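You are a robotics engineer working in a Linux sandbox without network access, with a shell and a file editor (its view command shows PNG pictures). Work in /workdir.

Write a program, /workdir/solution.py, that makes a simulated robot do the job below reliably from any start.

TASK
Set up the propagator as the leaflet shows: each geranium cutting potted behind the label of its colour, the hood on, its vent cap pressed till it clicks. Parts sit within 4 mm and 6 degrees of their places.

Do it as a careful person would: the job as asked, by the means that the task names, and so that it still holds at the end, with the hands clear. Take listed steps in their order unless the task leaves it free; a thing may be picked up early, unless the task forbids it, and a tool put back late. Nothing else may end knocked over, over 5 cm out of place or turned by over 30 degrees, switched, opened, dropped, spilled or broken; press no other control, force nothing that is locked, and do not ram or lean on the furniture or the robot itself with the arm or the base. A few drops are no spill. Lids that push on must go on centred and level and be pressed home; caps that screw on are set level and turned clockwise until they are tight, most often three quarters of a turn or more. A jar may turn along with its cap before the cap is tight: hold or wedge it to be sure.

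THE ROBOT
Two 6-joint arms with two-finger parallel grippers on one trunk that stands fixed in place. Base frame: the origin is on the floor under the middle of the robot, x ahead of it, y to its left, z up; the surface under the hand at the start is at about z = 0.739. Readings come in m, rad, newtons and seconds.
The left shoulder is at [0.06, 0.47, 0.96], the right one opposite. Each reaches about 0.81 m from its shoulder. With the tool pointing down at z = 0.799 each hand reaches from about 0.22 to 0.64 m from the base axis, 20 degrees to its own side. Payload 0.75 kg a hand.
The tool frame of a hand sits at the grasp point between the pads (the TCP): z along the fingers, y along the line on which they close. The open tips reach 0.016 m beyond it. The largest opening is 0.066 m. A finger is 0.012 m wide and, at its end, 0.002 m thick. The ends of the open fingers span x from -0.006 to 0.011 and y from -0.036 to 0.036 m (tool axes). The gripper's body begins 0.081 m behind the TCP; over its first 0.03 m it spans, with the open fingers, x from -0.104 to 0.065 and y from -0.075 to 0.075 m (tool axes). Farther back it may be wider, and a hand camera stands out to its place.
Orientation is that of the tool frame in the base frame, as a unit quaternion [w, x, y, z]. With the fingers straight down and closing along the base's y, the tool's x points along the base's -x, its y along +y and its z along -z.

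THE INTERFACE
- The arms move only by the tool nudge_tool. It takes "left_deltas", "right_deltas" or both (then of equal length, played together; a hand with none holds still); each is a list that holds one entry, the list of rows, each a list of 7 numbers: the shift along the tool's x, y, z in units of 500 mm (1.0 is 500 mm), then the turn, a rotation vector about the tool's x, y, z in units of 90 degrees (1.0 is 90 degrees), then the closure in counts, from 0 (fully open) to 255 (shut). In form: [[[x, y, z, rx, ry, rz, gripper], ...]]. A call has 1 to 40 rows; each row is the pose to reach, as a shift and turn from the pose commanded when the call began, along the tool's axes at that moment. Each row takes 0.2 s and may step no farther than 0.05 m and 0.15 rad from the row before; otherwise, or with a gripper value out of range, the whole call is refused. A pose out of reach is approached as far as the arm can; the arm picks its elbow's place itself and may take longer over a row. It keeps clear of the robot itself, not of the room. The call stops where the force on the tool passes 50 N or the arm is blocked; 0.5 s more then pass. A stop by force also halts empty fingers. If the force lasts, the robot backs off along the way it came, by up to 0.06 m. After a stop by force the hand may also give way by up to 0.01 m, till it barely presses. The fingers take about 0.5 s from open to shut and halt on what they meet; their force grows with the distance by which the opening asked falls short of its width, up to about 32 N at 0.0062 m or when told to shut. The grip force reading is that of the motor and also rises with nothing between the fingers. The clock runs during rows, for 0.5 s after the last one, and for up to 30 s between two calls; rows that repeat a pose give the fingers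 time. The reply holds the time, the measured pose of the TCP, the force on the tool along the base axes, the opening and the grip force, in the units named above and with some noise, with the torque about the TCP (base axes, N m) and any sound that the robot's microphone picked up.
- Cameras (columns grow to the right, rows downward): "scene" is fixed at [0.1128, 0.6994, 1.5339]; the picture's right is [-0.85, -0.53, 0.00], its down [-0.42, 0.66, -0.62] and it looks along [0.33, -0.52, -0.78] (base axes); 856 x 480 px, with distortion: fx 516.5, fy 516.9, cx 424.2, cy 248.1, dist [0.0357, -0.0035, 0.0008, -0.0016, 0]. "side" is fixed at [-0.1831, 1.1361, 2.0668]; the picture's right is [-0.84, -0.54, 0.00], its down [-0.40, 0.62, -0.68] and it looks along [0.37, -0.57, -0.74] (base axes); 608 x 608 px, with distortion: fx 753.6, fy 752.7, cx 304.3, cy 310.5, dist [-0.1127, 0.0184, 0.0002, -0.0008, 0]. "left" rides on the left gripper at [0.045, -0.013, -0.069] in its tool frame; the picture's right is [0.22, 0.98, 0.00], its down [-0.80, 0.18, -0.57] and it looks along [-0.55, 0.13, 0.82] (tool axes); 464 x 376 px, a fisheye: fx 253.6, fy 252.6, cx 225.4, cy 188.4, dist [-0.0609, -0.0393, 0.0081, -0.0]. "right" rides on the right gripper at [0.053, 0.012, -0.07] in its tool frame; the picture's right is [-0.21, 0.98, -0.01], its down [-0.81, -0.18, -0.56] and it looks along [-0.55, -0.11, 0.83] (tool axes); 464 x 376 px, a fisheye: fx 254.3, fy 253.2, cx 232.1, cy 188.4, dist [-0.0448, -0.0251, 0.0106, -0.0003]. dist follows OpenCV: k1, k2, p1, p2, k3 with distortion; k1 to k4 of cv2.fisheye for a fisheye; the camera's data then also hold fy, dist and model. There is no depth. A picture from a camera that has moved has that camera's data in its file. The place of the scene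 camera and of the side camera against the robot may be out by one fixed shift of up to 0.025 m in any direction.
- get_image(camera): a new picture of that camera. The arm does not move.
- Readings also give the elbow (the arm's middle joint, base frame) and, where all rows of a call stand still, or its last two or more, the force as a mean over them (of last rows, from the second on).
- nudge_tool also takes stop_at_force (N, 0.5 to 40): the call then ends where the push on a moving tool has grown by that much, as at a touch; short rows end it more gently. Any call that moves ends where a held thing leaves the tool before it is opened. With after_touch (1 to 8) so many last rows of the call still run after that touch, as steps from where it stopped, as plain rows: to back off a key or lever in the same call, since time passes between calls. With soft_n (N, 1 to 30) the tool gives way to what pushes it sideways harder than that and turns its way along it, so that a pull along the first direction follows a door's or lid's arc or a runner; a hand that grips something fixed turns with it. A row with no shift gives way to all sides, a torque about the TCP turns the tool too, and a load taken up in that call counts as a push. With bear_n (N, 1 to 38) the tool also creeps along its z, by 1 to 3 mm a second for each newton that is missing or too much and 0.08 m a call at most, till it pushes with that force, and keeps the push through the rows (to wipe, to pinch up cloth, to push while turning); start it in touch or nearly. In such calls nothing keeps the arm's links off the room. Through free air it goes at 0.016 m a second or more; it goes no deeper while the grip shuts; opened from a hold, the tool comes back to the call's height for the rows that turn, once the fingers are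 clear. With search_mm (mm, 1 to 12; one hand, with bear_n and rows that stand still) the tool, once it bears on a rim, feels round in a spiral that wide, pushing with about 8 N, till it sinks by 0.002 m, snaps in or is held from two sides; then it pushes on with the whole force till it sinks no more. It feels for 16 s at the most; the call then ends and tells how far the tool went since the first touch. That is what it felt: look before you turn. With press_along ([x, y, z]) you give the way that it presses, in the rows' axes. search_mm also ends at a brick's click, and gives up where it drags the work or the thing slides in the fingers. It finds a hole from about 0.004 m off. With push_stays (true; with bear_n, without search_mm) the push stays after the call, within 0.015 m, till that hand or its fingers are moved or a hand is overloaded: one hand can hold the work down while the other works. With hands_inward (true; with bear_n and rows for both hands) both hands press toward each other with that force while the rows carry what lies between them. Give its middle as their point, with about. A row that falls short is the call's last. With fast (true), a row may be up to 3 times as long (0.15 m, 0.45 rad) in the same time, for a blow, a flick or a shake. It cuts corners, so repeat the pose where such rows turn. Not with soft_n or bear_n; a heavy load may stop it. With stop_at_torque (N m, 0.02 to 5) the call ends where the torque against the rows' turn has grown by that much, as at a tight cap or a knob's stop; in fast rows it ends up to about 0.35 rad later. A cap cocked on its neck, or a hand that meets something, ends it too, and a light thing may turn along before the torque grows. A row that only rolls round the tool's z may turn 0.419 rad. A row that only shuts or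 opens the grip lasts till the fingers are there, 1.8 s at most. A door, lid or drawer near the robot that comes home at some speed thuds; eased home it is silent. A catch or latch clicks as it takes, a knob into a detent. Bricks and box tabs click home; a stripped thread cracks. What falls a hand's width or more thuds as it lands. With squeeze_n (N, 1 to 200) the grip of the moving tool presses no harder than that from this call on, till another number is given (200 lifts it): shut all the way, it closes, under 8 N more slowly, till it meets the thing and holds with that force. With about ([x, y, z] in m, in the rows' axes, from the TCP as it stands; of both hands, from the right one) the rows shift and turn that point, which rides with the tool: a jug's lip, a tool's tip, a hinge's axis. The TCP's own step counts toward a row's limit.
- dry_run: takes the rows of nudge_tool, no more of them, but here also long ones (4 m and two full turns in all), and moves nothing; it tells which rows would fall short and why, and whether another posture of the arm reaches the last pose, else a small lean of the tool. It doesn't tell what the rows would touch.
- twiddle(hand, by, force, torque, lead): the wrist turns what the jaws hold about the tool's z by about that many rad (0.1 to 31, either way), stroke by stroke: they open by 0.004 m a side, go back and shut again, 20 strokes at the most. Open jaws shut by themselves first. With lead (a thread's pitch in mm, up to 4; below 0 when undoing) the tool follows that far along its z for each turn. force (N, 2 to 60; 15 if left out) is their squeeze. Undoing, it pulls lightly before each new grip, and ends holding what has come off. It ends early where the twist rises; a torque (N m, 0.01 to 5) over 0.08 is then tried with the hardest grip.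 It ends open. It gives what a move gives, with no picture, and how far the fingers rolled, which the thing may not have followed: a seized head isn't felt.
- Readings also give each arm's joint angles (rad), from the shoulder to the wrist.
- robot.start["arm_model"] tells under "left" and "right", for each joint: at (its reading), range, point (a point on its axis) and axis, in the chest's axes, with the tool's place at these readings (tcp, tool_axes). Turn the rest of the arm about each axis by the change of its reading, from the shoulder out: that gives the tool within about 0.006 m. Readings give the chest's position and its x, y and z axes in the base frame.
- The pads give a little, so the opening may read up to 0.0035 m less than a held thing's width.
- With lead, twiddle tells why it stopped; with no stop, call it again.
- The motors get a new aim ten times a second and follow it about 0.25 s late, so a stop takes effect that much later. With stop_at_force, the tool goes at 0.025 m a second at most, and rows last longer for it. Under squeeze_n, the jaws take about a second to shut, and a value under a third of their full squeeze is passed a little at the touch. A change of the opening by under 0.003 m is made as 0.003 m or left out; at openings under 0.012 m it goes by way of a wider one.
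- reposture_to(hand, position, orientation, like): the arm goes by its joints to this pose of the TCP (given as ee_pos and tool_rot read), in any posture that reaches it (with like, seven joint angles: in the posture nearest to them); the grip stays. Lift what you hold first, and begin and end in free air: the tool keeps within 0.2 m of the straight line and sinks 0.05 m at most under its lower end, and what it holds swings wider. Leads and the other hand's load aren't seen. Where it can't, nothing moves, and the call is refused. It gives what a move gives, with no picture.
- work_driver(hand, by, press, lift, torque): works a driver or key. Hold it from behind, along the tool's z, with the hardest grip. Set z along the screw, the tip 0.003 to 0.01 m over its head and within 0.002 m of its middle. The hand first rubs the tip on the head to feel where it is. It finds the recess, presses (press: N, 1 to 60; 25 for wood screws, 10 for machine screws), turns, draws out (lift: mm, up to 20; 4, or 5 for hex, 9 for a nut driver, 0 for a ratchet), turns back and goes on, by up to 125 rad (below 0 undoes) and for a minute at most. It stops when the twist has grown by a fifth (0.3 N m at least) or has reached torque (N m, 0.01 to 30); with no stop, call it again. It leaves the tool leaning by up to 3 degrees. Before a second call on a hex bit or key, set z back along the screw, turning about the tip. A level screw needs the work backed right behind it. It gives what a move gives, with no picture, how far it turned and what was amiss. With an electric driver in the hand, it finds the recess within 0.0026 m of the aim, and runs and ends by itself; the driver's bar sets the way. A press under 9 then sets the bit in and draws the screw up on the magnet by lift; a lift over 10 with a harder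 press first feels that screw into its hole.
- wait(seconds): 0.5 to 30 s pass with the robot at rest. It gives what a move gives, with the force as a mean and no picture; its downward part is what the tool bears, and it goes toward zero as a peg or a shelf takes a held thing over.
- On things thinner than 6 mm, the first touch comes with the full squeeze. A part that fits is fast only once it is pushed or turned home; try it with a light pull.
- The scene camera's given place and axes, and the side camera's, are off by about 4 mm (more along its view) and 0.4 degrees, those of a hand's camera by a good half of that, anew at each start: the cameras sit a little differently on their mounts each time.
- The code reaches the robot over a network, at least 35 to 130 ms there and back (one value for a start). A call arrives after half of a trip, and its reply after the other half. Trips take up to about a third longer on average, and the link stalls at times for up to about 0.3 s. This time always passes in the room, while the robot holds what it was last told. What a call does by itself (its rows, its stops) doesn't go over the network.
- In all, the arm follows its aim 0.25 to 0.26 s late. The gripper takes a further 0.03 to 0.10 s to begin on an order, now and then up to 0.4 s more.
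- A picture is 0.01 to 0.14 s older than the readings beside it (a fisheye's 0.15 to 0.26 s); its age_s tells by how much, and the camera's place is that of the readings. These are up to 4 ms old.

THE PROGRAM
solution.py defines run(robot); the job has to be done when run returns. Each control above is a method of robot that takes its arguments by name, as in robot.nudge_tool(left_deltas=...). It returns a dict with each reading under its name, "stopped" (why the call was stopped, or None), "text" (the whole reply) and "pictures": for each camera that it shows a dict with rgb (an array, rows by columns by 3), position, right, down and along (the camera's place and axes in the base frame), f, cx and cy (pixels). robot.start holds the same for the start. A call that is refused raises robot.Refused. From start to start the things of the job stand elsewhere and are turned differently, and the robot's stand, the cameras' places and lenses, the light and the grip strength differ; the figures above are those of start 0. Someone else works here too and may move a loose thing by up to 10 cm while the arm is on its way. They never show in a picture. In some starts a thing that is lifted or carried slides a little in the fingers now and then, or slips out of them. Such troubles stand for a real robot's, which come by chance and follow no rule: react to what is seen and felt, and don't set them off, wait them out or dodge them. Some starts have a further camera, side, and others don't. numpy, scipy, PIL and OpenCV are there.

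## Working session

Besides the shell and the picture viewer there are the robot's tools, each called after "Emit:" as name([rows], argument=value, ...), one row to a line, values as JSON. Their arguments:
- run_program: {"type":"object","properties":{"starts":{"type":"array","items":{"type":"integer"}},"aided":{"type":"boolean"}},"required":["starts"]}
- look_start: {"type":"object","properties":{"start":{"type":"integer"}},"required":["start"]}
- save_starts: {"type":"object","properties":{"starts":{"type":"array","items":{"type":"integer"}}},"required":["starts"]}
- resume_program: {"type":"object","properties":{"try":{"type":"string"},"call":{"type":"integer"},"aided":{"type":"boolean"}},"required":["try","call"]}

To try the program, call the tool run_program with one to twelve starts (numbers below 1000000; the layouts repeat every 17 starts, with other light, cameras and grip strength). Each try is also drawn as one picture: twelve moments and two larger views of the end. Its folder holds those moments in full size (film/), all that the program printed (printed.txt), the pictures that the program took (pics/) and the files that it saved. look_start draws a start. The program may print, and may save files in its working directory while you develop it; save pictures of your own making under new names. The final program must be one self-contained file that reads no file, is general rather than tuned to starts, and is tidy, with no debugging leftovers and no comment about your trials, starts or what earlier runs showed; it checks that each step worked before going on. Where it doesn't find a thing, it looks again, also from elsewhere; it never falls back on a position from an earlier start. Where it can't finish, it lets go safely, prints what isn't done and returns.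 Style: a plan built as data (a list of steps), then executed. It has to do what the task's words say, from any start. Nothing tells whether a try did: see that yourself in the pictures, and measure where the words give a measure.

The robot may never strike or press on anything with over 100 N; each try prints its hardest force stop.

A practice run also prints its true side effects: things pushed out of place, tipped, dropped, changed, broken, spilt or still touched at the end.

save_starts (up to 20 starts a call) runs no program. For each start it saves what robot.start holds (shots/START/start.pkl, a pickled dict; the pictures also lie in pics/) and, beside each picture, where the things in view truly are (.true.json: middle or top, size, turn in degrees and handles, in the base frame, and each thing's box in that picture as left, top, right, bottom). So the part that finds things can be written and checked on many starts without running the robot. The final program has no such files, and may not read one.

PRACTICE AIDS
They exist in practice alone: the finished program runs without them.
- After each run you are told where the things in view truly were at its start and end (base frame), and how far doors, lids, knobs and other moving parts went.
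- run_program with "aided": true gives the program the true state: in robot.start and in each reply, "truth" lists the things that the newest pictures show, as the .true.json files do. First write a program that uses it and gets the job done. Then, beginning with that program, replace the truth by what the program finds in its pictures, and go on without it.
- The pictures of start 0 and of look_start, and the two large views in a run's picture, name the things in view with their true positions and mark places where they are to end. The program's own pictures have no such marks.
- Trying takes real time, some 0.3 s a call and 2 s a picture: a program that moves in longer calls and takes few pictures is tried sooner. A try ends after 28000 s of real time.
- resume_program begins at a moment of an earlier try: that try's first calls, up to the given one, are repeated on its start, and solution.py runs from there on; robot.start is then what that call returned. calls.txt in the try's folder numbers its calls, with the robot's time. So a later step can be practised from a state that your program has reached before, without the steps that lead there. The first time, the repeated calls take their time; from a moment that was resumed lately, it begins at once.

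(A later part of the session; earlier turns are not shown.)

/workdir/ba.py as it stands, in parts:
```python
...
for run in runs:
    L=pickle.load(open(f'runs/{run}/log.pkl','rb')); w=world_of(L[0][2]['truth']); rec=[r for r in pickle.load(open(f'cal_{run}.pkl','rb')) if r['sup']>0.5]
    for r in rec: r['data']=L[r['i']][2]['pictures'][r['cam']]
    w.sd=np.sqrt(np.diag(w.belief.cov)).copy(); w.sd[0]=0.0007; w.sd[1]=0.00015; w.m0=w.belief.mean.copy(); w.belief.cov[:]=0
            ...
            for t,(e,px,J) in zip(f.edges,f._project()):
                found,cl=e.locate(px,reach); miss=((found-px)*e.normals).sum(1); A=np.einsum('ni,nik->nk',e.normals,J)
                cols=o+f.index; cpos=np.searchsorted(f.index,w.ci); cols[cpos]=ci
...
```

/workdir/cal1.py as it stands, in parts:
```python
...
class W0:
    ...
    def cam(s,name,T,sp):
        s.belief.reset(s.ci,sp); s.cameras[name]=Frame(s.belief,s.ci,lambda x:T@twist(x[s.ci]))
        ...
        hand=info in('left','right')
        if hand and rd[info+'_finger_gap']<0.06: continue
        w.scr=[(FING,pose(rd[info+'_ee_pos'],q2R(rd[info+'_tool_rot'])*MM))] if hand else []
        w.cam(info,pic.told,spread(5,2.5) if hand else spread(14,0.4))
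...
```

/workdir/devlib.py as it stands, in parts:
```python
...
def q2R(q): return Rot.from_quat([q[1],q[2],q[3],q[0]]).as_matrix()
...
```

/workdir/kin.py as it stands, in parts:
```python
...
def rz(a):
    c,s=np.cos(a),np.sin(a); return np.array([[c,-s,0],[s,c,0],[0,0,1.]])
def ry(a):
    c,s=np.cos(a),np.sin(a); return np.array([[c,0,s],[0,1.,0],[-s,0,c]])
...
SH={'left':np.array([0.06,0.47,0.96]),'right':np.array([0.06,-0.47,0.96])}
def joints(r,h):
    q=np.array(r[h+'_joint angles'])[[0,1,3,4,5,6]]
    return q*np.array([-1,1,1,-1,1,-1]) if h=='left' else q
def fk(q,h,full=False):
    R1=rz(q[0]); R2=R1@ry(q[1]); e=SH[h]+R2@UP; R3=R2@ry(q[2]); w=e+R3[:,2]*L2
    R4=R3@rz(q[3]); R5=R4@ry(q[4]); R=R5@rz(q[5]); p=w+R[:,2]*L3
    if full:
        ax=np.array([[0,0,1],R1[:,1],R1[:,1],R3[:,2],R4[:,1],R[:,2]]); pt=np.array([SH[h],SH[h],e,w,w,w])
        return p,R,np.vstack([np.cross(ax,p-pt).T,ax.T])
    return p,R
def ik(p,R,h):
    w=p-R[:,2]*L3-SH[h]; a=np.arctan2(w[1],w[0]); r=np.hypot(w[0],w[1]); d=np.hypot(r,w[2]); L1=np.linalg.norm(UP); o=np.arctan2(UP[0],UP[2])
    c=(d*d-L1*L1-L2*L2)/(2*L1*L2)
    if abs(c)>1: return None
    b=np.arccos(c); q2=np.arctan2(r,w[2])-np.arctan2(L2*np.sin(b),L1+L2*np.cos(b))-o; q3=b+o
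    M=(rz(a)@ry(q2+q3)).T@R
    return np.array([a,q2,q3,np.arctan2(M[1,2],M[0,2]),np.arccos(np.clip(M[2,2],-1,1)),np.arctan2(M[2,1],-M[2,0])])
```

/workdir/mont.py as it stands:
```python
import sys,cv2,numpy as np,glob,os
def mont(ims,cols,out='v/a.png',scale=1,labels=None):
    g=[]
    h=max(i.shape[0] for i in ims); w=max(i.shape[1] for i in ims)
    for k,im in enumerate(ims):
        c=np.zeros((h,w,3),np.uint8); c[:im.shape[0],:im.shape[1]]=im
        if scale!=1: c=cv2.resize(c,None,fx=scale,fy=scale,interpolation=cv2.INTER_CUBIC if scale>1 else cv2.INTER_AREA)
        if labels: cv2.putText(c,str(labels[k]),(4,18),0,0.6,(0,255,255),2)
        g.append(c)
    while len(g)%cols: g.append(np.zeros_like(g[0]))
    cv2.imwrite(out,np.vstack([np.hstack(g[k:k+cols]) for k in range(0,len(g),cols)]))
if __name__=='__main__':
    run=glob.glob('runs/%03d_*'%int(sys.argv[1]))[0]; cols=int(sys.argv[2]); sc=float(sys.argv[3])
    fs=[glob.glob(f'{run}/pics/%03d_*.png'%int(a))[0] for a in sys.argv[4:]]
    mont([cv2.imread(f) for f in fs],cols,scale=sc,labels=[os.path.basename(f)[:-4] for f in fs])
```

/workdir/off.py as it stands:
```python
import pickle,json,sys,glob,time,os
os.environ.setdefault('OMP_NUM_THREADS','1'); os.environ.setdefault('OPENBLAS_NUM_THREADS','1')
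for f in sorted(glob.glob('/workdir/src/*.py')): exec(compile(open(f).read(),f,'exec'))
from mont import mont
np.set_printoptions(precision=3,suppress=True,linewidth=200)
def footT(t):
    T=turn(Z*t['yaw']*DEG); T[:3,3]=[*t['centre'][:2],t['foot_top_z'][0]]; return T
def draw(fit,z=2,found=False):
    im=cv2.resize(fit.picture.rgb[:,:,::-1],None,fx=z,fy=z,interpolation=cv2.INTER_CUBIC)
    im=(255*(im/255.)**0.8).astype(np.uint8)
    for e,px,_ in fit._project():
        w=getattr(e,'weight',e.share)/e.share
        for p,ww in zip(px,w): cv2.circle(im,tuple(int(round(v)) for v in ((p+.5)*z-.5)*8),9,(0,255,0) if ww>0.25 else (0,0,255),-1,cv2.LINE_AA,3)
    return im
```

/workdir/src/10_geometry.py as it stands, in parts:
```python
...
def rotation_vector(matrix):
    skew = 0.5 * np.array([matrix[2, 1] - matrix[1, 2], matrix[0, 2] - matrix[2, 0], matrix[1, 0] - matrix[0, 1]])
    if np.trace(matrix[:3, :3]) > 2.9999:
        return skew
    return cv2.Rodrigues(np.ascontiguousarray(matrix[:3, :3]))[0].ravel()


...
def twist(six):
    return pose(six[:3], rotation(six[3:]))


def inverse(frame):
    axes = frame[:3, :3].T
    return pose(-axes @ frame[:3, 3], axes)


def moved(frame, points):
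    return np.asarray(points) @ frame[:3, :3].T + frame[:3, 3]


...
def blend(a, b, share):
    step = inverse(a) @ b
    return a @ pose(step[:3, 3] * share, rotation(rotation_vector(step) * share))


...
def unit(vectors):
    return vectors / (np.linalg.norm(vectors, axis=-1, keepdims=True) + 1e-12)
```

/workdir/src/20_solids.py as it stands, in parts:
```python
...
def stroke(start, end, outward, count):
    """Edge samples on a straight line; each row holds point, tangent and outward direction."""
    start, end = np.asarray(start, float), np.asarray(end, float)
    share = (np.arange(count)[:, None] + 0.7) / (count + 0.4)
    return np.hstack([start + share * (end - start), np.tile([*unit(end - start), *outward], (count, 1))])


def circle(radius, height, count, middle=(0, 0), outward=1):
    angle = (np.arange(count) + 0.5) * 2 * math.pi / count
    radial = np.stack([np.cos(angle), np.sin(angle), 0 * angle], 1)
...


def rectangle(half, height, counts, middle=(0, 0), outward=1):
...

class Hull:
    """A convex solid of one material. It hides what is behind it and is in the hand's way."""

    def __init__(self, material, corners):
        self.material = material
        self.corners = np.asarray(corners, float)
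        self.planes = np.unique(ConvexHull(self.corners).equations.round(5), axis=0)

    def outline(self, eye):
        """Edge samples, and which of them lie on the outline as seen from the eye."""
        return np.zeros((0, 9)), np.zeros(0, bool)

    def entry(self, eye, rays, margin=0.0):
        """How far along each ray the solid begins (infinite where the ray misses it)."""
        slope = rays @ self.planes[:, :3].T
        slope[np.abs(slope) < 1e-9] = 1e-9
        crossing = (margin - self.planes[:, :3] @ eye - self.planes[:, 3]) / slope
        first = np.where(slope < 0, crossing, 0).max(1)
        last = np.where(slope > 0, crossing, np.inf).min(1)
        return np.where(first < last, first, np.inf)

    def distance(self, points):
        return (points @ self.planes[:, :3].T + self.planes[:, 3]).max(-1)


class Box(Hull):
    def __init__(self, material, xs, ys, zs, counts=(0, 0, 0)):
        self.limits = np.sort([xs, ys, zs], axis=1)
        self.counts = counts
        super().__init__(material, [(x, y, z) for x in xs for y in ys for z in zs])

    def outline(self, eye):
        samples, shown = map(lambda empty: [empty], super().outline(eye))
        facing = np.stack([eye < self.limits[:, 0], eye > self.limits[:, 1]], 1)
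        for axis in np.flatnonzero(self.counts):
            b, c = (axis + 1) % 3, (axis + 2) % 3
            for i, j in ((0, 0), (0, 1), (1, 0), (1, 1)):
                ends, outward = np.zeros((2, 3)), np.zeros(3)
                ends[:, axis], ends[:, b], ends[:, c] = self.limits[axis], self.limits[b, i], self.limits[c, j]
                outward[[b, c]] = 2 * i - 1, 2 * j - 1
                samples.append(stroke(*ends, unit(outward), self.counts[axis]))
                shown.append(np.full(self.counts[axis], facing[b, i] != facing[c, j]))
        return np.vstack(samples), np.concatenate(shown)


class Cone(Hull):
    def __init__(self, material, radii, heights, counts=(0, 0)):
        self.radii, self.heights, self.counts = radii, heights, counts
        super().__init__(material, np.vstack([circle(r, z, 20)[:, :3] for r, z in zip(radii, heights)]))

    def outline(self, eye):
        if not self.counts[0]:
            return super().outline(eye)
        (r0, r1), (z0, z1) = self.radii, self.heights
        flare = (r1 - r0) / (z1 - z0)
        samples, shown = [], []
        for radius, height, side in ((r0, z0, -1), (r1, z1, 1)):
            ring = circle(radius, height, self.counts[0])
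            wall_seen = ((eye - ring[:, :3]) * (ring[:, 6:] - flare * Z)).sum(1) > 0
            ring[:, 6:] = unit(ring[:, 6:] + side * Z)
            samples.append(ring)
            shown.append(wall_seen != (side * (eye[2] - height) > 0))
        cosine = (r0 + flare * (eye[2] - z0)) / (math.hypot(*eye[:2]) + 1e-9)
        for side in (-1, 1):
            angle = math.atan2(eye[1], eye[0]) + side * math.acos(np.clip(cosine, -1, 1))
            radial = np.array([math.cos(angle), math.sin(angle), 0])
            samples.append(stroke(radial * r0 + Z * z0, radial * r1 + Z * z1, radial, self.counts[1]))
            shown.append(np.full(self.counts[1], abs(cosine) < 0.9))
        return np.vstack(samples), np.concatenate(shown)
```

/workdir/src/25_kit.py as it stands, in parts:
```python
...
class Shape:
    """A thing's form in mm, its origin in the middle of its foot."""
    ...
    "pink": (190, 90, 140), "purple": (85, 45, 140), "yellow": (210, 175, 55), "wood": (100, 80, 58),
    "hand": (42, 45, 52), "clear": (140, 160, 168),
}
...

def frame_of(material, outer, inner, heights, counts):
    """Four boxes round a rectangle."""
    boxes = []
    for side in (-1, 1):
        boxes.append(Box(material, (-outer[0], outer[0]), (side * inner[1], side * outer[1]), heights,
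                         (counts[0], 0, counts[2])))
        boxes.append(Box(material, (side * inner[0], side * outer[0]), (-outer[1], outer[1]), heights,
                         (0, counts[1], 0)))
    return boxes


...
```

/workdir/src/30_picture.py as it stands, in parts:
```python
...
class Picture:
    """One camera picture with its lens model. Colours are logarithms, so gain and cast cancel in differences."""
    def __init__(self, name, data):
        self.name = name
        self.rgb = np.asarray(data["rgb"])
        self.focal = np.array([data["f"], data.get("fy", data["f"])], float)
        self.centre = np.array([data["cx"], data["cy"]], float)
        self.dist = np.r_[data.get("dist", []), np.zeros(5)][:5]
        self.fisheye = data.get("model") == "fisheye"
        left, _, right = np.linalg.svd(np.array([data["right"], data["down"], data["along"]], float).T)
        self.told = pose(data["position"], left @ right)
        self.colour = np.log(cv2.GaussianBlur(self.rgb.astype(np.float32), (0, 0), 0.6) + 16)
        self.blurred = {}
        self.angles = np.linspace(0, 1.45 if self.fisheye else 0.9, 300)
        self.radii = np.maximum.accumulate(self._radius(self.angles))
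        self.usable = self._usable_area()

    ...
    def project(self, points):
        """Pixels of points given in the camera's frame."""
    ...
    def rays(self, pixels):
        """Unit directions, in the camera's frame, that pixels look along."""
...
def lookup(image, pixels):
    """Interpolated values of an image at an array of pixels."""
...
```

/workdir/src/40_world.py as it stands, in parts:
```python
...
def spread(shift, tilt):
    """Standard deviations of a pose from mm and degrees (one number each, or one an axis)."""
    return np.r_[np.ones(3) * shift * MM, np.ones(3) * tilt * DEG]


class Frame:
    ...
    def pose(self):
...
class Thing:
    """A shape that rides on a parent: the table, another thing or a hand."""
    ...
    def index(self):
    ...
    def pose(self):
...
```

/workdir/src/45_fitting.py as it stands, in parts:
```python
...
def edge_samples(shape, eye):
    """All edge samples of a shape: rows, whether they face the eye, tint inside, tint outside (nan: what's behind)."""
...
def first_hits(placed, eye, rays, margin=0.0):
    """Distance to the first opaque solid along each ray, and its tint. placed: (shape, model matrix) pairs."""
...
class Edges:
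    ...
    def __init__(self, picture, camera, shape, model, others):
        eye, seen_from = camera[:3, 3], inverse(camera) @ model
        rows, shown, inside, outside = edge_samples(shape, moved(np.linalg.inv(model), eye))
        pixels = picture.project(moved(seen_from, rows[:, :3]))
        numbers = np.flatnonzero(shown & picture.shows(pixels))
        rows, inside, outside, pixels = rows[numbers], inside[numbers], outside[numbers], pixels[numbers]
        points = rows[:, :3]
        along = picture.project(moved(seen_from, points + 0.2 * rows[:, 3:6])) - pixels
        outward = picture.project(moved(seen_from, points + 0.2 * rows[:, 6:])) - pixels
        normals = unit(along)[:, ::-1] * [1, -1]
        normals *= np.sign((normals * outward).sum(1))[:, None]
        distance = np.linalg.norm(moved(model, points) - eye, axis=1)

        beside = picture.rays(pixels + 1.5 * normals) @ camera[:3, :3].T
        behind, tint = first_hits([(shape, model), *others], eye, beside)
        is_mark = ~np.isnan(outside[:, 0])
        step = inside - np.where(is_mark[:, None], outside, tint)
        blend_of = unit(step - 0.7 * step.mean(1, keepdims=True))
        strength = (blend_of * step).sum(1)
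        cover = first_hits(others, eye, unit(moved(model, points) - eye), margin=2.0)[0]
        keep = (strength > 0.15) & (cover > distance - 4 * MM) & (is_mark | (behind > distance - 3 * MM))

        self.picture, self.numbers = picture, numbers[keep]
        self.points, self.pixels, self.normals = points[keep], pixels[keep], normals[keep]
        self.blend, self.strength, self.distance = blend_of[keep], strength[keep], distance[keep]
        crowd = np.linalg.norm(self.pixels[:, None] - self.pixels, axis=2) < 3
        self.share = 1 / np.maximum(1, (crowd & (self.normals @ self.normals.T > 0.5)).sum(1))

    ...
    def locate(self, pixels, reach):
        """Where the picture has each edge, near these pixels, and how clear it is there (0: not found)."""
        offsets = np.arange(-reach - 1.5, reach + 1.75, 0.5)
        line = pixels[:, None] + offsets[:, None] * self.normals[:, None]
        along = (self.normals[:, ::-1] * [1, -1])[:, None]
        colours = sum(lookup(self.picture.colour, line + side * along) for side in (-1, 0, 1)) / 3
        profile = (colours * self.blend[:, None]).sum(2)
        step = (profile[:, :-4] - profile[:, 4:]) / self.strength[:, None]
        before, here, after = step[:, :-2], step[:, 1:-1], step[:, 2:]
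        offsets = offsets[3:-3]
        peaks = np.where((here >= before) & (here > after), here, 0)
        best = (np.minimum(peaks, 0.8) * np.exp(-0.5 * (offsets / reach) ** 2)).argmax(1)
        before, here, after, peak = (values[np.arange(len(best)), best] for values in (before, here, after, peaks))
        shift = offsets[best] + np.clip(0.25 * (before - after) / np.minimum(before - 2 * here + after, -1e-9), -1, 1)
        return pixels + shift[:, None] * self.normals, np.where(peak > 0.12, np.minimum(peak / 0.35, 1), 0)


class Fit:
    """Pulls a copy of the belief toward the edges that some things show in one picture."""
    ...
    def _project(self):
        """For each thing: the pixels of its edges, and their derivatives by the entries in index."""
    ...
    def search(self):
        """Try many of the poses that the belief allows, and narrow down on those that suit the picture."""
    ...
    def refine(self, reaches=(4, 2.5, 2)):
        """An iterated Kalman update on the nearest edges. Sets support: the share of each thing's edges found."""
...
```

View /workdir/v/a.png

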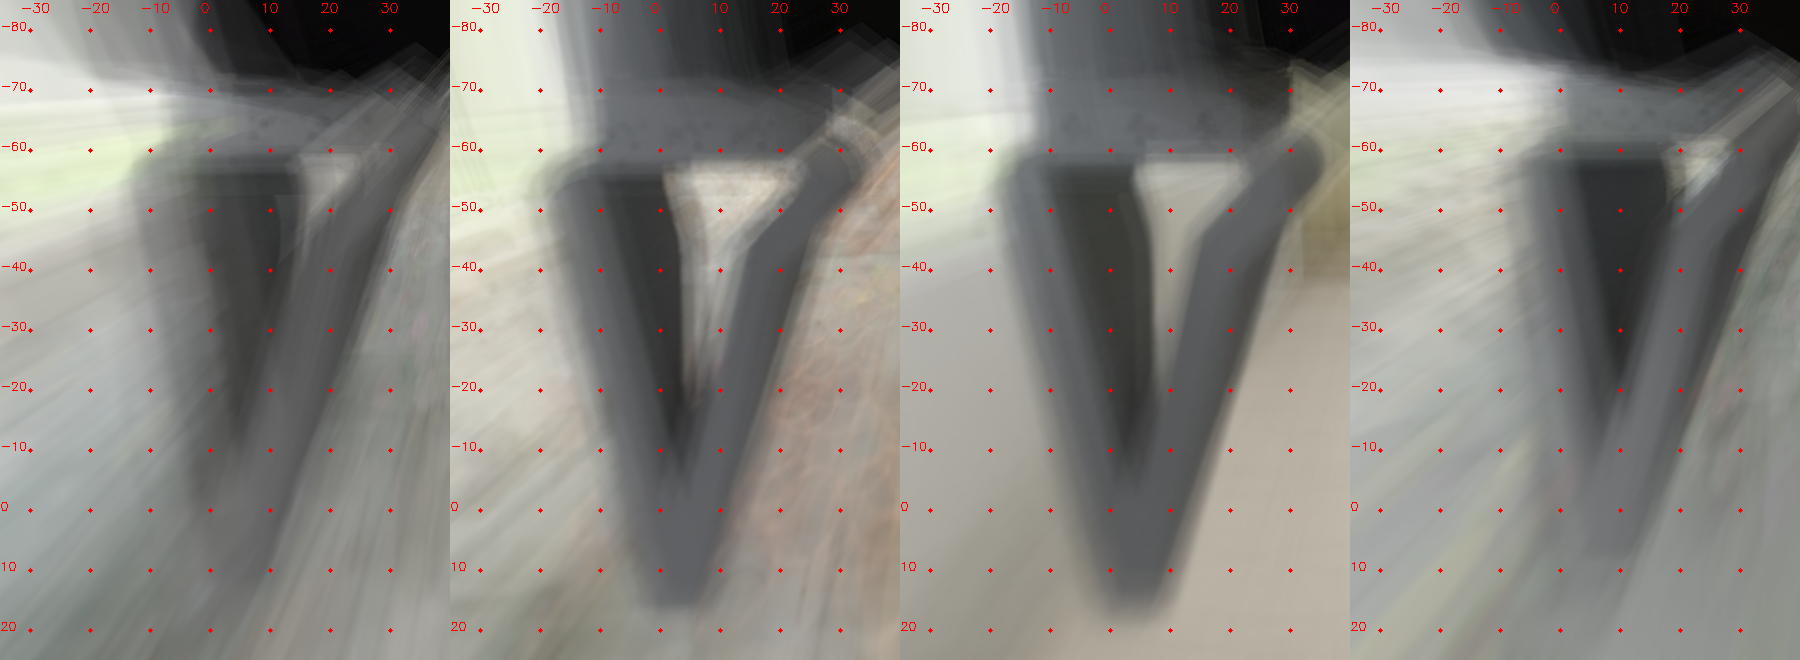

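```bash
cd /workdir; python3 - <<'E'
import re
p='src/20_solids.py'; s=open(p).read()
a=s.index('class Hull:'); b=s.index('    def entry(self')
s=s[:a]+'''class Hull:
    """A convex solid of one material. With a spacing (mm), its edges are sampled for fitting."""

    def __init__(self, material, corners, spacing=None):
        self.material = material
        self.corners = np.asarray(corners, float)
        hull = ConvexHull(self.corners)
        self.planes = np.unique(hull.equations.round(5), axis=0)
        samples, faces = [np.zeros((0, 9))], [np.zeros((0, 2, 4))]
        creases = {tuple(sorted(np.delete(face, k))): hull.equations[[number, other]]
                   for number, face in enumerate(hull.simplices if spacing else ())
                   for k, other in enumerate(hull.neighbors[number])}
        for ends, pair in sorted(creases.items()):
            start, end = self.corners[list(ends)]
            count = int(np.linalg.norm(end - start) / spacing + 0.53)
            if pair[0, :3] @ pair[1, :3] < 0.9:
                samples.append(stroke(start, end, unit(pair[:, :3].sum(0)), count))
                faces.append(np.tile(pair, (count, 1, 1)))
        self.samples, self.faces = np.vstack(samples), np.vstack(faces)

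    def outline(self, eye):
        """Edge samples, and which of them lie on the outline as seen from the eye."""
        facing = self.faces @ [*eye, 1] > 0
        return self.samples, facing[:, 0] != facing[:, 1]

'''+s[b:]
a=s.index('class Box(Hull)'); b=s.index('class Cone')
s=s[:a]+'''def corners_of(xs, ys, zs):
    return [(x, y, z) for x in xs for y in ys for z in zs]


def box(material, xs, ys, zs, spacing=None):
    return Hull(material, corners_of(xs, ys, zs), spacing)


'''+s[b:]
open(p,'w').write(s)
p='src/25_kit.py'; s=open(p).read()
s=s[:s.index('def frame_of')].replace('"hand": (42, 45, 52),','"hand": (42, 45, 52), "band": (40, 48, 46),')+'''def frame_of(material, outer, inner, heights, spacing):
    """Four boxes round a rectangle."""
    boxes = []
    for side in (-1, 1):
        boxes.append(box(material, (-outer[0], outer[0]), (side * inner[1], side * outer[1]), heights, spacing))
        boxes.append(box(material, (side * inner[0], side * outer[0]), (-outer[1], outer[1]), heights, spacing))
    return boxes


def base_shape(lx=146, ly=59, top=45.5, lip=37, wx=142.4, wy=55.5, ix=138.4, iy=51.5, wt=39, floor=7.5, fx=140, fy=53, fz=0, wb=5, ledge=132.5, lz1=25):
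    return Shape([*frame_of("green", (lx, ly), (lx - 2.5, ly - 2.5), (lip, top), 9),
                  *frame_of("green", (wx, wy), (ix, iy), (floor, wt), 9),
                  box("green", (-wx, wx), (-wy, wy), (wb, 6.9), 9),
                  box("green", (-fx, fx), (-fy, fy), (fz, 5), 9),
                  *(box("green", (side * ledge, side * ix), (-iy, iy), (floor, lz1), 9) for side in (-1, 1)),
                  box("mat", (-ix, ix), (-iy, iy), (5, floor))])


def grid_shape(hx=136.3, hy=49.3, top=7.9, pitch=65.7, hole_y=11.7, r=23.2, slot_y=-35.7, sx=9, sy=1.8):
    marks = [(rectangle((hx, hy), top, (30, 14)), "grid", "shade")]
    for x in pitch * (np.arange(4) - 1.5):
        marks.append((circle(r, top, 20, (x, hole_y), -1), "grid", "shade"))
        marks.append((rectangle((sx, sy), top, (5, 1), (x, slot_y), -1), "grid", "slot"))
    return Shape([box("grid", (-hx, hx), (-hy, hy), (0, top))], marks)


def pot_shape(r=27.5, top=50.3, rim=43, r1=25, r0=18, ri=22.6, zi=50.3):
    return Shape([Cone("clay", (r0, r1), (0, rim), (20, 5)), Cone("clay", (r, r), (rim, top), (32, 1))],
                 [(circle(ri, zi, 24, outward=-1), "clay", "hollow")])


def cap_shape(r=15.5, top=17.4, under=9, r0=8):
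    return Shape([Cone("yellow", (r0, r0), (0, under), (16, 1)), Cone("yellow", (r, r), (under, top), (28, 2))])


def label_shape(colour, hx=8.7, hy=1.5, top=60):
    return Shape([box(colour, (-hx, hx), (-hy, hy), (0, top), 4)])


def cutting_shape(colour, r0=14, r1=19.2, plug=39, fr=10, fz=92, ft=6, top=98):
    return Shape([Cone("soil", (r0, r1), (0, plug), (24, 6)), Cone("leaf", (3, 3), (plug, fz)),
                  Cone("leaf", (14, 24), (52, 74)), Cone(colour, (fr, ft), (fz, top), (14, 1))])


def hood_shape(hx=141.8, hy=54.8, band=6, ix=139.5, iy=52.5, tx=141, ty=54, roof=93.5, gx=23, gy=6.2, top=111.2, vx=87.5, vy=0, vr=9.7, vz=94):
    return Shape([*frame_of("band", (hx, hy), (ix, iy), (0, band), 11),
                  box("clear", (-tx, tx), (-ty, ty), (band, roof), 13),
                  box("green", (-gx, gx), (-gy, gy), (roof, top), 4)],
                 [(circle(vr, vz, 20, (vx, vy), -1), "clear", "shade")])


def finger_shape(side, x0=-1.5, x1=6.5, y0=0, t0=2, tip=16, xa=-14.5, xb=19.5, ya=0.5, t1=16):
    blade = corners_of((x0, x1), (side * y0, side * t0), (tip,)) + corners_of((xa, xb), (side * ya, side * t1), (-45,))
    root = [(x, side * y, z) for x, z in ((-15, -43), (21, -42), (31, -50), (34, -58), (31, -66), (31, -81),
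                                           (-13, -81), (-19, -57)) for y in (0, 19)]
    return Shape([Hull("hand", blade, 3), Hull("hand", root)])


'''
open(p,'w').write(s)
p='src/45_fitting.py'; s=open(p).read()
s=s.replace('''        blend_of = unit(step - 0.7 * step.mean(1, keepdims=True))
        strength = (blend_of * step).sum(1)
''','''        hue = step - step.mean(1, keepdims=True)
        blend_of = unit(hue + (step - hue) * np.where(np.linalg.norm(hue, axis=1, keepdims=True) > 0.2, 0.06, 1))
        strength = (blend_of * step).sum(1)
''')
s=s.replace('''        crowd = np''','''        self.contrast = (blend_of * 2 * np.tanh(step / 2)).sum(1)[keep]
        crowd = np''')
s=s.replace('''        colours = sum(lookup(self.picture.colour, line + side * along) for side in (-1, 0, 1)) / 3
        profile = (colours * self.blend[:, None]).sum(2)
        step = (profile[:, :-4] - profile[:, 4:]) / self.strength[:, None]
''','''        colours = sum(lookup(self.picture.plain, line + side * along) for side in (-1.5, -0.5, 0.5, 1.5))
        profile = (colours / colours.mean(1, keepdims=True) * self.blend[:, None]).sum(2)
        step = (profile[:, :-4] - profile[:, 4:]) / self.contrast[:, None]
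''')
open(p,'w').write(s)
p='src/30_picture.py'; s=open(p).read()
s=s.replace('''        self.colour = np.log(cv2.GaussianBlur(self.rgb.astype(np.float32), (0, 0), 0.6) + 16)
''','''        self.plain = cv2.GaussianBlur(self.rgb.astype(np.float32), (0, 0), 0.6) + 16
        self.colour = np.log(self.plain)
''')
open(p,'w').write(s)
s=open('cal1.py').read()
s=re.sub(r"FING=.*","FING=Shape([Hull('hand',so.corners+[0,33*s,0]) for s in(-1,1) for so in finger_shape(s).solids])",s); open('cal1.py','w').write(s)
E
cat > baf.py <<'E'
from cal1 import *
from devlib import q2R
import inspect
P={k:float(p.default) for k,p in inspect.signature(finger_shape).parameters.items() if p.default is not inspect._empty}; P0=dict(P); keys=list(P)
G=[]
for s in range(17):
    d=pickle.load(open(f'shots/{s}/start.pkl','rb'))
    for h in('left','right'):
        pic=Picture(h,d['pictures'][h]); G.append(dict(s=s,h=h,M=inverse(pose(d[h+'_ee_pos'],q2R(d[h+'_tool_rot'])))@pic.told,pics=[(pic,d[h+'_finger_gap'])],v=None))
for run,s in(('004_start3',3),('002_start0',0)):
    L=pickle.load(open(f'runs/{run}/log.pkl','rb'))
    for i,(k,h,r) in enumerate(L):
        if k=='pic' and h in('left','right') and (s==3 or i>90): G[2*s+(h=='right')]['pics'].append((Picture(h,r['pictures'][h]),L[i-1][2][h+'_finger_gap']))
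w=W0(0,1); F=[Thing(w,'f',finger_shape(s),False) for s in(-1,1)]; w.things=F; sp=spread(2.3,.25)
for it,reach in enumerate([6,5,4,3,2,2]):
    n=len(keys)+6*len(G); H=np.zeros((n,n)); g=np.zeros(n); st=[]; ims=[]
    for j,k in enumerate(keys): H[j,j]=1/9; g[j]=(P0[k]-P[k])/9
    pert={}
    for t,s in zip(F,(-1,1)): t.shape=finger_shape(s,**P); pert[t]=[finger_shape(s,**{**P,k:P[k]+.01}) for k in keys]
    for gi,e0 in enumerate(G):
        ci=len(keys)+6*gi+np.arange(6)
        for pic,gap in e0['pics']:
            for t,s in zip(F,(-1,1)): t.put(w.table,pose(Y*s*gap/2),spread(0,0))
            w.cam(pic.name,e0['M'],sp)
            if e0['v'] is None: e0['v']=Fit(w,pic,F).search().refine((8,5,3)).state[w.ci]
            w.belief.mean[w.ci]=e0['v']; f=Fit(w,pic,F); ms=[]
            for t,(e,px,J) in zip(f.edges,f._project()):
                found,cl=e.locate(px,reach); miss=((found-px)*e.normals).sum(1); A=np.einsum('ni,nik->nk',e.normals,J)[:,np.searchsorted(f.index,w.ci)]
                M=inverse(f.camera.pose)@t.model; eye=np.linalg.inv(M)[:3,3]
                ex=[((pic.project(moved(M,edge_samples(sh,eye)[0][e.numbers,:3]))-px)*e.normals).sum(1)/.01 for sh in pert[t]]
                e.weight=wt=cl*e.share/(1+(miss/(reach/2.5))**2)**2; A=np.c_[A,np.array(ex).T]; cols=np.r_[ci,np.arange(len(keys))]
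                H[np.ix_(cols,cols)]+=A.T*wt@A; g[cols]+=A.T@(wt*miss); st.append(np.where(cl>0,abs(miss),9)); ms.append(np.median(st[-1]))
            if reach==2 and e0['s']==3: ims.append(draw(f))
        H[ci,ci]+=1/sp**2; g[ci]-=e0['v']/sp**2
    C=np.linalg.inv(H); dx=C@g
    for j,k in enumerate(keys): P[k]+=dx[j]
    for gi,e0 in enumerate(G): e0['v']=e0['v']+dx[len(keys)+6*gi:][:6]
    print(np.median(np.concatenate(st)),(np.concatenate(st)<1).mean())
print(', '.join('%s=%.2f(%.1f)'%(k,P[k],C[j,j]**.5) for j,k in enumerate(keys)))
V=np.array([e['v'] for e in G])/spread(1,1); print(V.mean(0),V.std(0))
mont([ims[0][150:650],ims[6][150:650]],2)
E
rm sp.pkl; (python3 ba.py 003_start15 003_start2 003_start14 002_start0 > ba.out 2>&1 &) ; python3 baf.py
```

```text
1.7061008077073772 0.3480471458285186
0.6503269384328135 0.6165397631133672
0.25765250242990834 0.8021321961620469
0.16303176386462614 0.8233777395788568
0.14842718896577534 0.826115061409179
0.1435871217204585 0.8181034482758621
x0=-0.32(0.4), x1=9.59(0.4), y0=-0.07(0.1), t0=1.49(0.1), tip=14.26(0.5), xa=-20.84(0.5), xb=21.59(0.4), ya=5.38(0.1), t1=26.46(0.4)
[ 0.071  0.332  0.094 -0.004  0.023  0.03 ] [1.914 1.624 3.143 0.109 0.135 0.301]
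```

View /workdir/v/a.png

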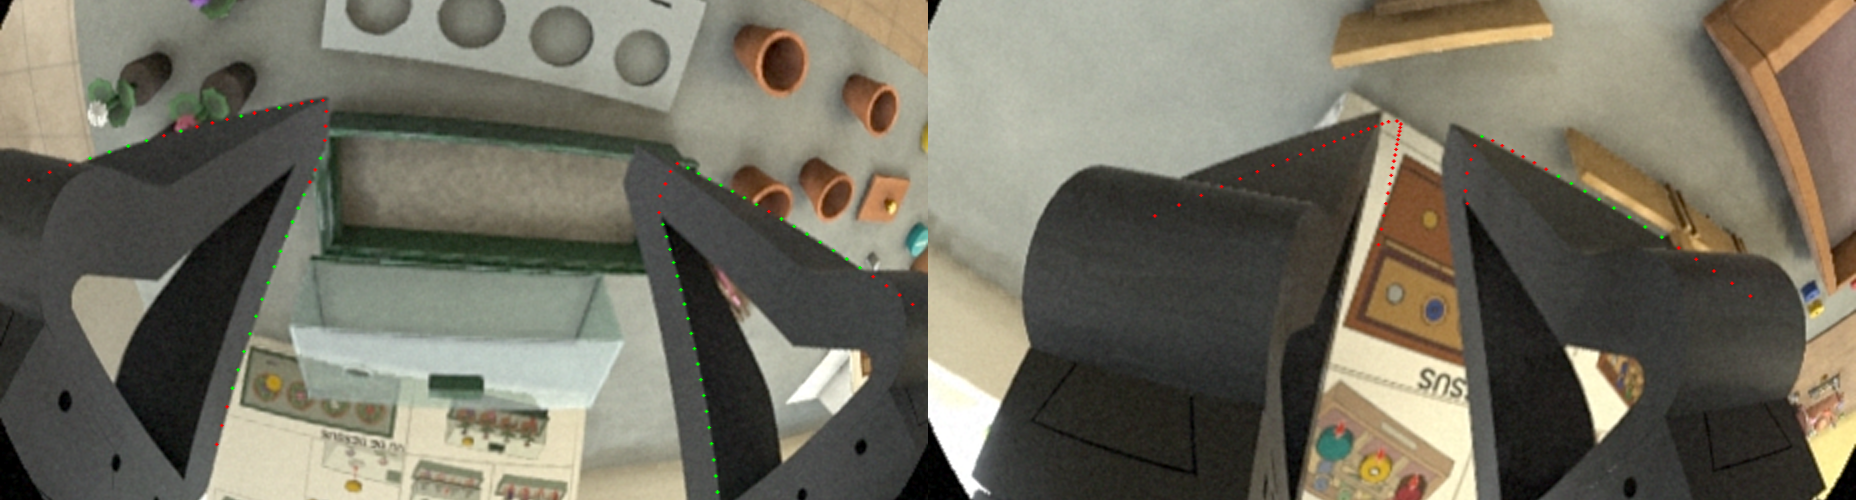

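```bash
cd /workdir; python3 - <<'E'
p='src/25_kit.py'; s=open(p).read()
a=s.index('def finger_shape')
s=s[:a]+'''def finger_shape(side, x0=-0.5, x1=9.3, y0=0, t0=1.5, tip=15, xa=-21, xb=21.5, ya=5.4, t1=26.5):
    blade = corners_of((x0, x1), (side * y0, side * t0), (tip,)) + corners_of((xa, xb), (side * ya, side * t1), (-45,))
    root = [(x, side * y, z) for x, z in ((-21, -44), (19, -41), (30, -50), (33, -57), (31, -64), (31, -81),
                                           (-19, -81), (-25, -57)) for y in (5.5, 26)]
    return Shape([Hull("hand", blade, 3), Hull("hand", root)])


'''
open(p,'w').write(s)
E
cat >> baf.py <<'E'
out=[]
for e0 in G[6:8]:
  for pic,gap in [e0['pics'][1],e0['pics'][7]]:
    C=e0['M']@twist(e0['v']); v,u=np.mgrid[:376,:464]; rays=pic.rays(np.c_[u.ravel(),v.ravel()])@C[:3,:3].T
    m=np.isfinite(first_hits([(t.shape,pose(Y*s*gap/2,np.eye(3)*MM)) for t,s in zip(F,(-1,1))],C[:3,3],rays)[0]).reshape(376,464).astype(np.uint8)
    im=(255*(pic.rgb[:,:,::-1]/255)**.6).astype(np.uint8); im[(m-cv2.erode(m,None))>0]=(0,0,255); out.append(im)
mont(out,4)
E
python3 baf.py; cat ba.out
```

```text
0.27202210005349137 0.8625268502245655
0.13136868672980037 0.8633163863903012
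0.13131558999740855 0.8684160122581881
0.12265492948463687 0.8739163211458726
0.11654664649023969 0.8744326777609682
0.11160469213030252 0.8758751182592243
x0=-0.85(0.4), x1=9.09(0.4), y0=0.01(0.1), t0=1.68(0.1), tip=15.83(0.4), xa=-22.53(0.4), xb=21.07(0.4), ya=5.95(0.1), t1=28.31(0.3)
[ 0.001  0.158  0.041 -0.008  0.031  0.025] [1.428 1.634 2.88  0.092 0.09  0.119]
0 {'base': (0.7, 0.64), 'grid': (0.14, 0.98), 'pot': (0.33, 0.91), 'cutting': (0.4, 0.81), 'label': (0.42, 0.69), 'hood': (0.5, 0.69), 'cap': (0.64, 0.76)}
1 {'base': (0.42, 0.73), 'grid': (0.1, 0.98), 'pot': (0.23, 0.91), 'cutting': (0.31, 0.9), 'label': (0.35, 0.7), 'hood': (0.35, 0.72), 'cap': (0.37, 0.86)}
2 {'base': (0.41, 0.74), 'grid': (0.1, 0.98), 'pot': (0.24, 0.91), 'cutting': (0.31, 0.9), 'label': (0.35, 0.7), 'hood': (0.36, 0.72), 'cap': (0.36, 0.86)}
3 {'base': (0.4, 0.76), 'grid': (0.1, 0.98), 'pot': (0.24, 0.91), 'cutting': (0.31, 0.9), 'label': (0.34, 0.71), 'hood': (0.36, 0.72), 'cap': (0.36, 0.86)}
4 {'base': (0.38, 0.76), 'grid': (0.1, 0.98), 'pot': (0.24, 0.91), 'cutting': (0.31, 0.9), 'label': (0.34, 0.71), 'hood': (0.35, 0.72), 'cap': (0.36, 0.86)}
5 {'base': (0.36, 0.76), 'grid': (0.1, 0.98), 'pot': (0.24, 0.91), 'cutting': (0.31, 0.9), 'label': (0.34, 0.71), 'hood': (0.35, 0.73), 'cap': (0.35, 0.86)}
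```

View /workdir/v/a.png

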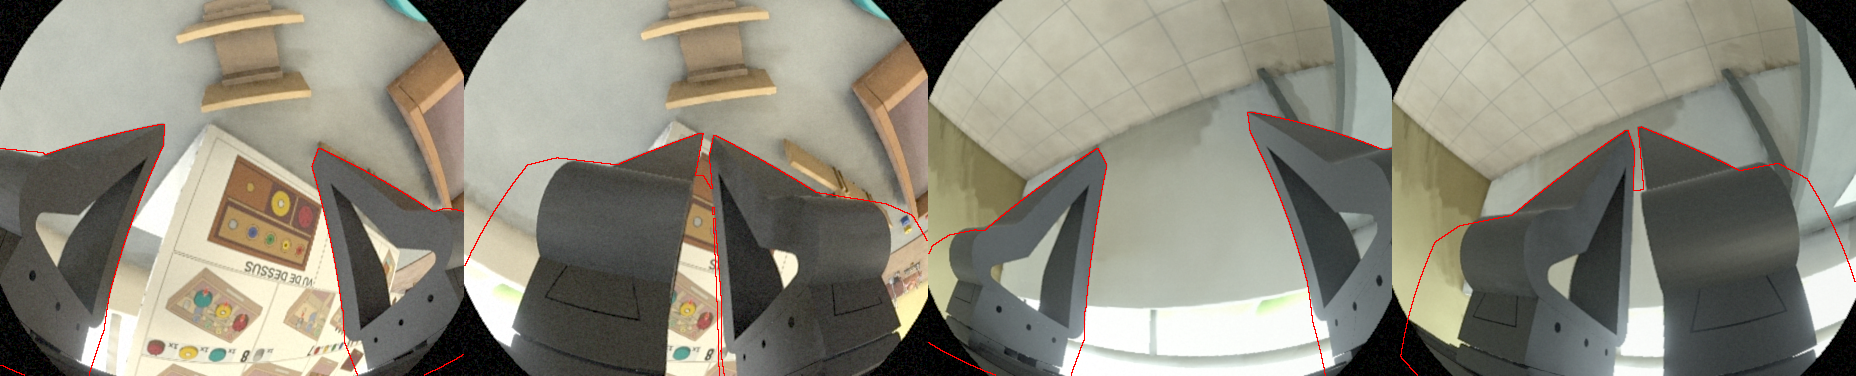

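```bash
cd /workdir; python3 - <<'E'
p='src/25_kit.py'; s=open(p).read()
a=s.index('def finger_shape')
s=s[:a]+'''def finger_shape(side):
    """One finger in the tool's axes, its pad at y = 0."""
    def section(xs, ys, z):
        return corners_of(xs, side * np.array(ys), (z,))

    tip, waist = section((-0.85, 9.1), (0, 1.68), 15.85), section((-16.47, 17.72), (4.29, 20.87), -28)
    root = [(x, side * y, z) for y in (5.8, 21.5)
            for x, z in ((-22, -44), (19, -41), (30, -50), (33, -57), (31, -64), (31, -81), (-19, -81), (-25, -57))]
    return Shape([Hull("hand", tip + waist, 3), Hull("hand", waist + section((-22.5, 21), (5.9, 21.5), -45)),
                  Hull("hand", root)])


'''
open(p,'w').write(s)
E
sleep 45; tail -12 ba.out
cat > kerr.py <<'E'
from off import *
import kin
from scipy.optimize import least_squares
def chain(q,h):
    p,R,J=kin.fk(q,h,True); return pose(p,R),J
def torques(q,h):
    # unit gravity moments: mass at hand, at wrist, at elbow
    T,J=chain(q,h); ax=J[3:].T; R2=kin.rz(q[0])@kin.ry(q[1]); e=kin.SH[h]+R2@kin.UP; w=T[:3,3]-T[:3,2]*kin.L3
    pt=np.array([kin.SH[h],kin.SH[h],e,w,w,w]); t=np.zeros(6)
    for m,c,n in((0.8,moved(T,[-0.01,0,-0.12]),6),(0.8,(e+w)/2,3),(0.8,kin.SH[h]+0.7*(e-kin.SH[h]),2)):
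        t[:n]+=(np.cross(c-pt[:n],[0,0,-9.81*m])*ax[:n]).sum(1)
    return t
D=[]
for run in sys.argv[1:]:
    rec=pickle.load(open(f'cal_{run}.pkl','rb'))
    for h in('left','right'):
        R=[r for r in rec if r['cam']==h and np.sqrt(np.diag(np.linalg.inv(r['H']+np.eye(6))))[:3].max()<0.0007]
        if len(R)<12: continue
        for r in R: r['q']=kin.joints(r['rd'],h); r['T']=chain(r['q'],h)[0]; r['t']=torques(r['q'],h); r['dq']=kin.ik(*r['cmd'],h)-r['q']
        Ms=[inverse(r['T'])@r['told'] for r in R]; M=np.mean(Ms,0)
        D.append((run,h,R,M))
def model(v,r,h,M,mode):
    t=r['t']; d=v[:6]+v[12:18]*t*(mode>0)+v[18:24]*np.tanh(t/0.05)*(mode>1)+v[24:30]*np.tanh(r['dq']/0.003)*(mode>2)
    return chain(r['q']+d,h)[0]@inverse(r['T'])@r['told']@twist(v[6:12])
sd=np.r_[np.ones(6)*3*DEG,spread([1.6,1.6,3],.25),np.ones(6)*1.5*DEG,np.ones(12)*.5*DEG]
if __name__=='__main__':
 for run,h,R,M in D:
  for mode in (0,1,2,3):
    def res(v):
        o=[]
        for r in R:
            E=M@inverse(model(v,r,h,M,mode))@r['C']@inverse(M); Ra=kin.rz(r['q'][0]).T@r['T'][:3,:3]; o.append(np.r_[Ra@E[:3,3]/0.0006,Ra@rotation_vector(E)/(0.15*DEG)])
        return np.r_[np.ravel(o),v/sd]
    o=least_squares(res,np.zeros(30),x_scale=sd,loss='soft_l1'); e=o.fun[:-30].reshape(-1,6)*[.6,.6,.6,.15,.15,.15]
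    print(run,h,mode,'rms',e.std(0).round(2),*(['off',(o.x[:6]/DEG).round(1),'cam',(o.x[6:12]/spread(1,1)).round(1),'comp',(o.x[12:18]/DEG).round(2),'play',(o.x[18:24]/DEG).round(2)] if mode==2 else [(o.x[24:]/DEG).round(2)] if mode==3 else []))
E
python3 kerr.py 003_start15 003_start2 003_start14
```

```text
7 {'base': (0.31, 0.76), 'grid': (0.09, 0.98), 'pot': (0.24, 0.91), 'cutting': (0.31, 0.9), 'label': (0.34, 0.71), 'hood': (0.34, 0.73), 'cap': (0.36, 0.86)}
base_shape lx=145.5, ly=58.3, top=44.1, lip=35.5, wx=140.8, wy=53.8, ix=138.3, iy=50.7, wt=39.4, floor=8.6, fx=140.6, fy=53.5, fz=2.1, wb=2.5, ledge=132.0, lz1=28.8
grid_shape hx=136.4, hy=49.4, top=8.0, pitch=65.7, hole_y=11.7, r=23.3, slot_y=-35.7, sx=9.1, sy=1.9
pot_shape r=27.6, top=50.6, rim=46.0, r1=26.9, r0=18.0, ri=22.7, zi=51.1
cap_shape r=14.6, top=16.5, under=7.0, r0=8.1
label_shape hx=8.4, hy=1.4, top=60.0
cutting_shape r0=14.0, r1=19.2, plug=39.3, fr=9.7, fz=93.8, ft=6.3, top=99.4
hood_shape hx=140.7, hy=53.7, band=7.5, ix=140.1, iy=53.4, tx=141.1, ty=53.6, roof=93.1, gx=23.1, gy=6.2, top=110.9, vx=86.9, vy=0.6, vr=11.1, vz=92.1
003_start15 [998.517 745.61 ] [998.68 745.61] [-0.027 -0.047 -0.017 -0.019]
003_start2 [962.586 732.131] [963.36  732.131] [-0.057 -0.035 -0.103 -0.113]
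003_start14 [1012.162  741.98 ] [1011.699  741.98 ] [ 0.004 -0.012 -0.073  0.011]
002_start0 [982.207 739.071] [982.203 739.071] [-0.028  0.016 -0.095  0.   ]
003_start15 left 0 rms [0.64 0.64 0.47 0.09 0.09 0.07]
003_start15 left 1 rms [0.62 0.6  0.36 0.11 0.1  0.06]
003_start15 left 2 rms [0.62 0.6  0.36 0.11 0.1  0.06] off [ 0.8 -0.8  0.6 -2.4 -0.3 -3.1] cam [ 1.8  0.6  3.7 -0.1  0.1 -0. ] comp [-0.    0.03 -0.02  0.16 -0.11 -0.07] play [ 0.   -0.02  0.02  0.03  0.01  0.01]
003_start15 left 3 rms [0.58 0.58 0.35 0.11 0.1  0.06] [ 0.02 -0.   -0.03  0.01 -0.02 -0.01]
003_start15 right 0 rms [0.31 0.4  0.99 0.15 0.21 0.09]
003_start15 right 1 rms [0.32 0.4  0.96 0.16 0.21 0.08]
003_start15 right 2 rms [0.35 0.38 0.97 0.16 0.21 0.08] off [ 1.   0.5 -0.2 -2.4  0.2 -2.2] cam [ 2.2  2.2  1.   0.3 -0.1 -0.1] comp [-0.   -0.01 -0.09  0.4   0.32  0.04] play [ 0.    0.01 -0.   -0.05 -0.07  0.03]
003_start15 right 3 rms [0.34 0.37 0.97 0.15 0.21 0.08] [-0.   -0.04  0.01  0.03  0.    0.02]
003_start2 left 0 rms [1.69 1.17 1.2  0.27 0.4  0.17]
003_start2 left 1 rms [1.57 1.04 0.91 0.34 0.41 0.12]
003_start2 left 2 rms [1.63 1.05 0.9  0.34 0.4  0.12] off [-1.5 -1.4  1.5  1.7 -3.2 -2.4] cam [ 0.9 -1.6 -1.8 -0.1  0.1  0. ] comp [ 0.    0.1  -0.03  0.65 -1.73 -0.04] play [-0.   -0.04  0.04  0.04  0.17 -0.01]
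003_start2 left 3 rms [1.55 1.05 0.88 0.34 0.4  0.14] [ 0.06  0.19 -0.07  0.06 -0.04 -0.01]
003_start2 right 0 rms [1.4  1.06 0.7  0.11 0.15 0.17]
003_start2 right 1 rms [1.21 0.97 0.59 0.19 0.17 0.15]
003_start2 right 2 rms [1.19 0.92 0.56 0.19 0.2  0.14] off [-1.4 -1.2 -0.   4.7 -0.7 -1. ] cam [-1.   0.5 -5.8 -0.   0.2  0.1] comp [ 0.    0.02  0.34  0.89 -1.27 -0.02] play [-0.   -0.03 -0.   -0.11  0.12 -0.13]
003_start2 right 3 rms [1.16 0.88 0.56 0.19 0.2  0.15] [ 0.02  0.08  0.01 -0.03  0.05 -0.01]
003_start14 left 0 rms [1.79 0.95 0.85 0.18 0.28 0.17]
003_start14 left 1 rms [1.68 0.9  0.63 0.19 0.31 0.1 ]
003_start14 left 2 rms [1.67 0.89 0.62 0.2  0.31 0.1 ] off [-1.  -1.1  1.   1.1 -2.6  0.5] cam [ 2.9 -0.3 -1.1 -0.3  0.1  0. ] comp [-0.    0.06  0.05  0.57 -0.14  0.02] play [-0.   -0.03  0.03  0.06 -0.02 -0.02]
003_start14 left 3 rms [1.68 0.9  0.61 0.2  0.31 0.11] [ 0.03 -0.04 -0.05 -0.02 -0.01 -0.01]
003_start14 right 0 rms [1.43 0.93 0.74 0.15 0.22 0.15]
003_start14 right 1 rms [1.43 0.87 0.7  0.2  0.22 0.09]
003_start14 right 2 rms [1.45 0.85 0.72 0.2  0.22 0.1 ] off [ 0.  -0.9  1.1  1.4 -2.5  5.4] cam [-0.2  0.7  0.6 -0.2  0.1  0.1] comp [ 0.    0.01  0.    0.68 -0.27 -0.01] play [ 0.   -0.02  0.03 -0.07 -0.02 -0.18]
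003_start14 right 3 rms [1.44 0.89 0.73 0.19 0.22 0.1 ] [-0.02  0.04 -0.02  0.02 -0.02  0.02]
```

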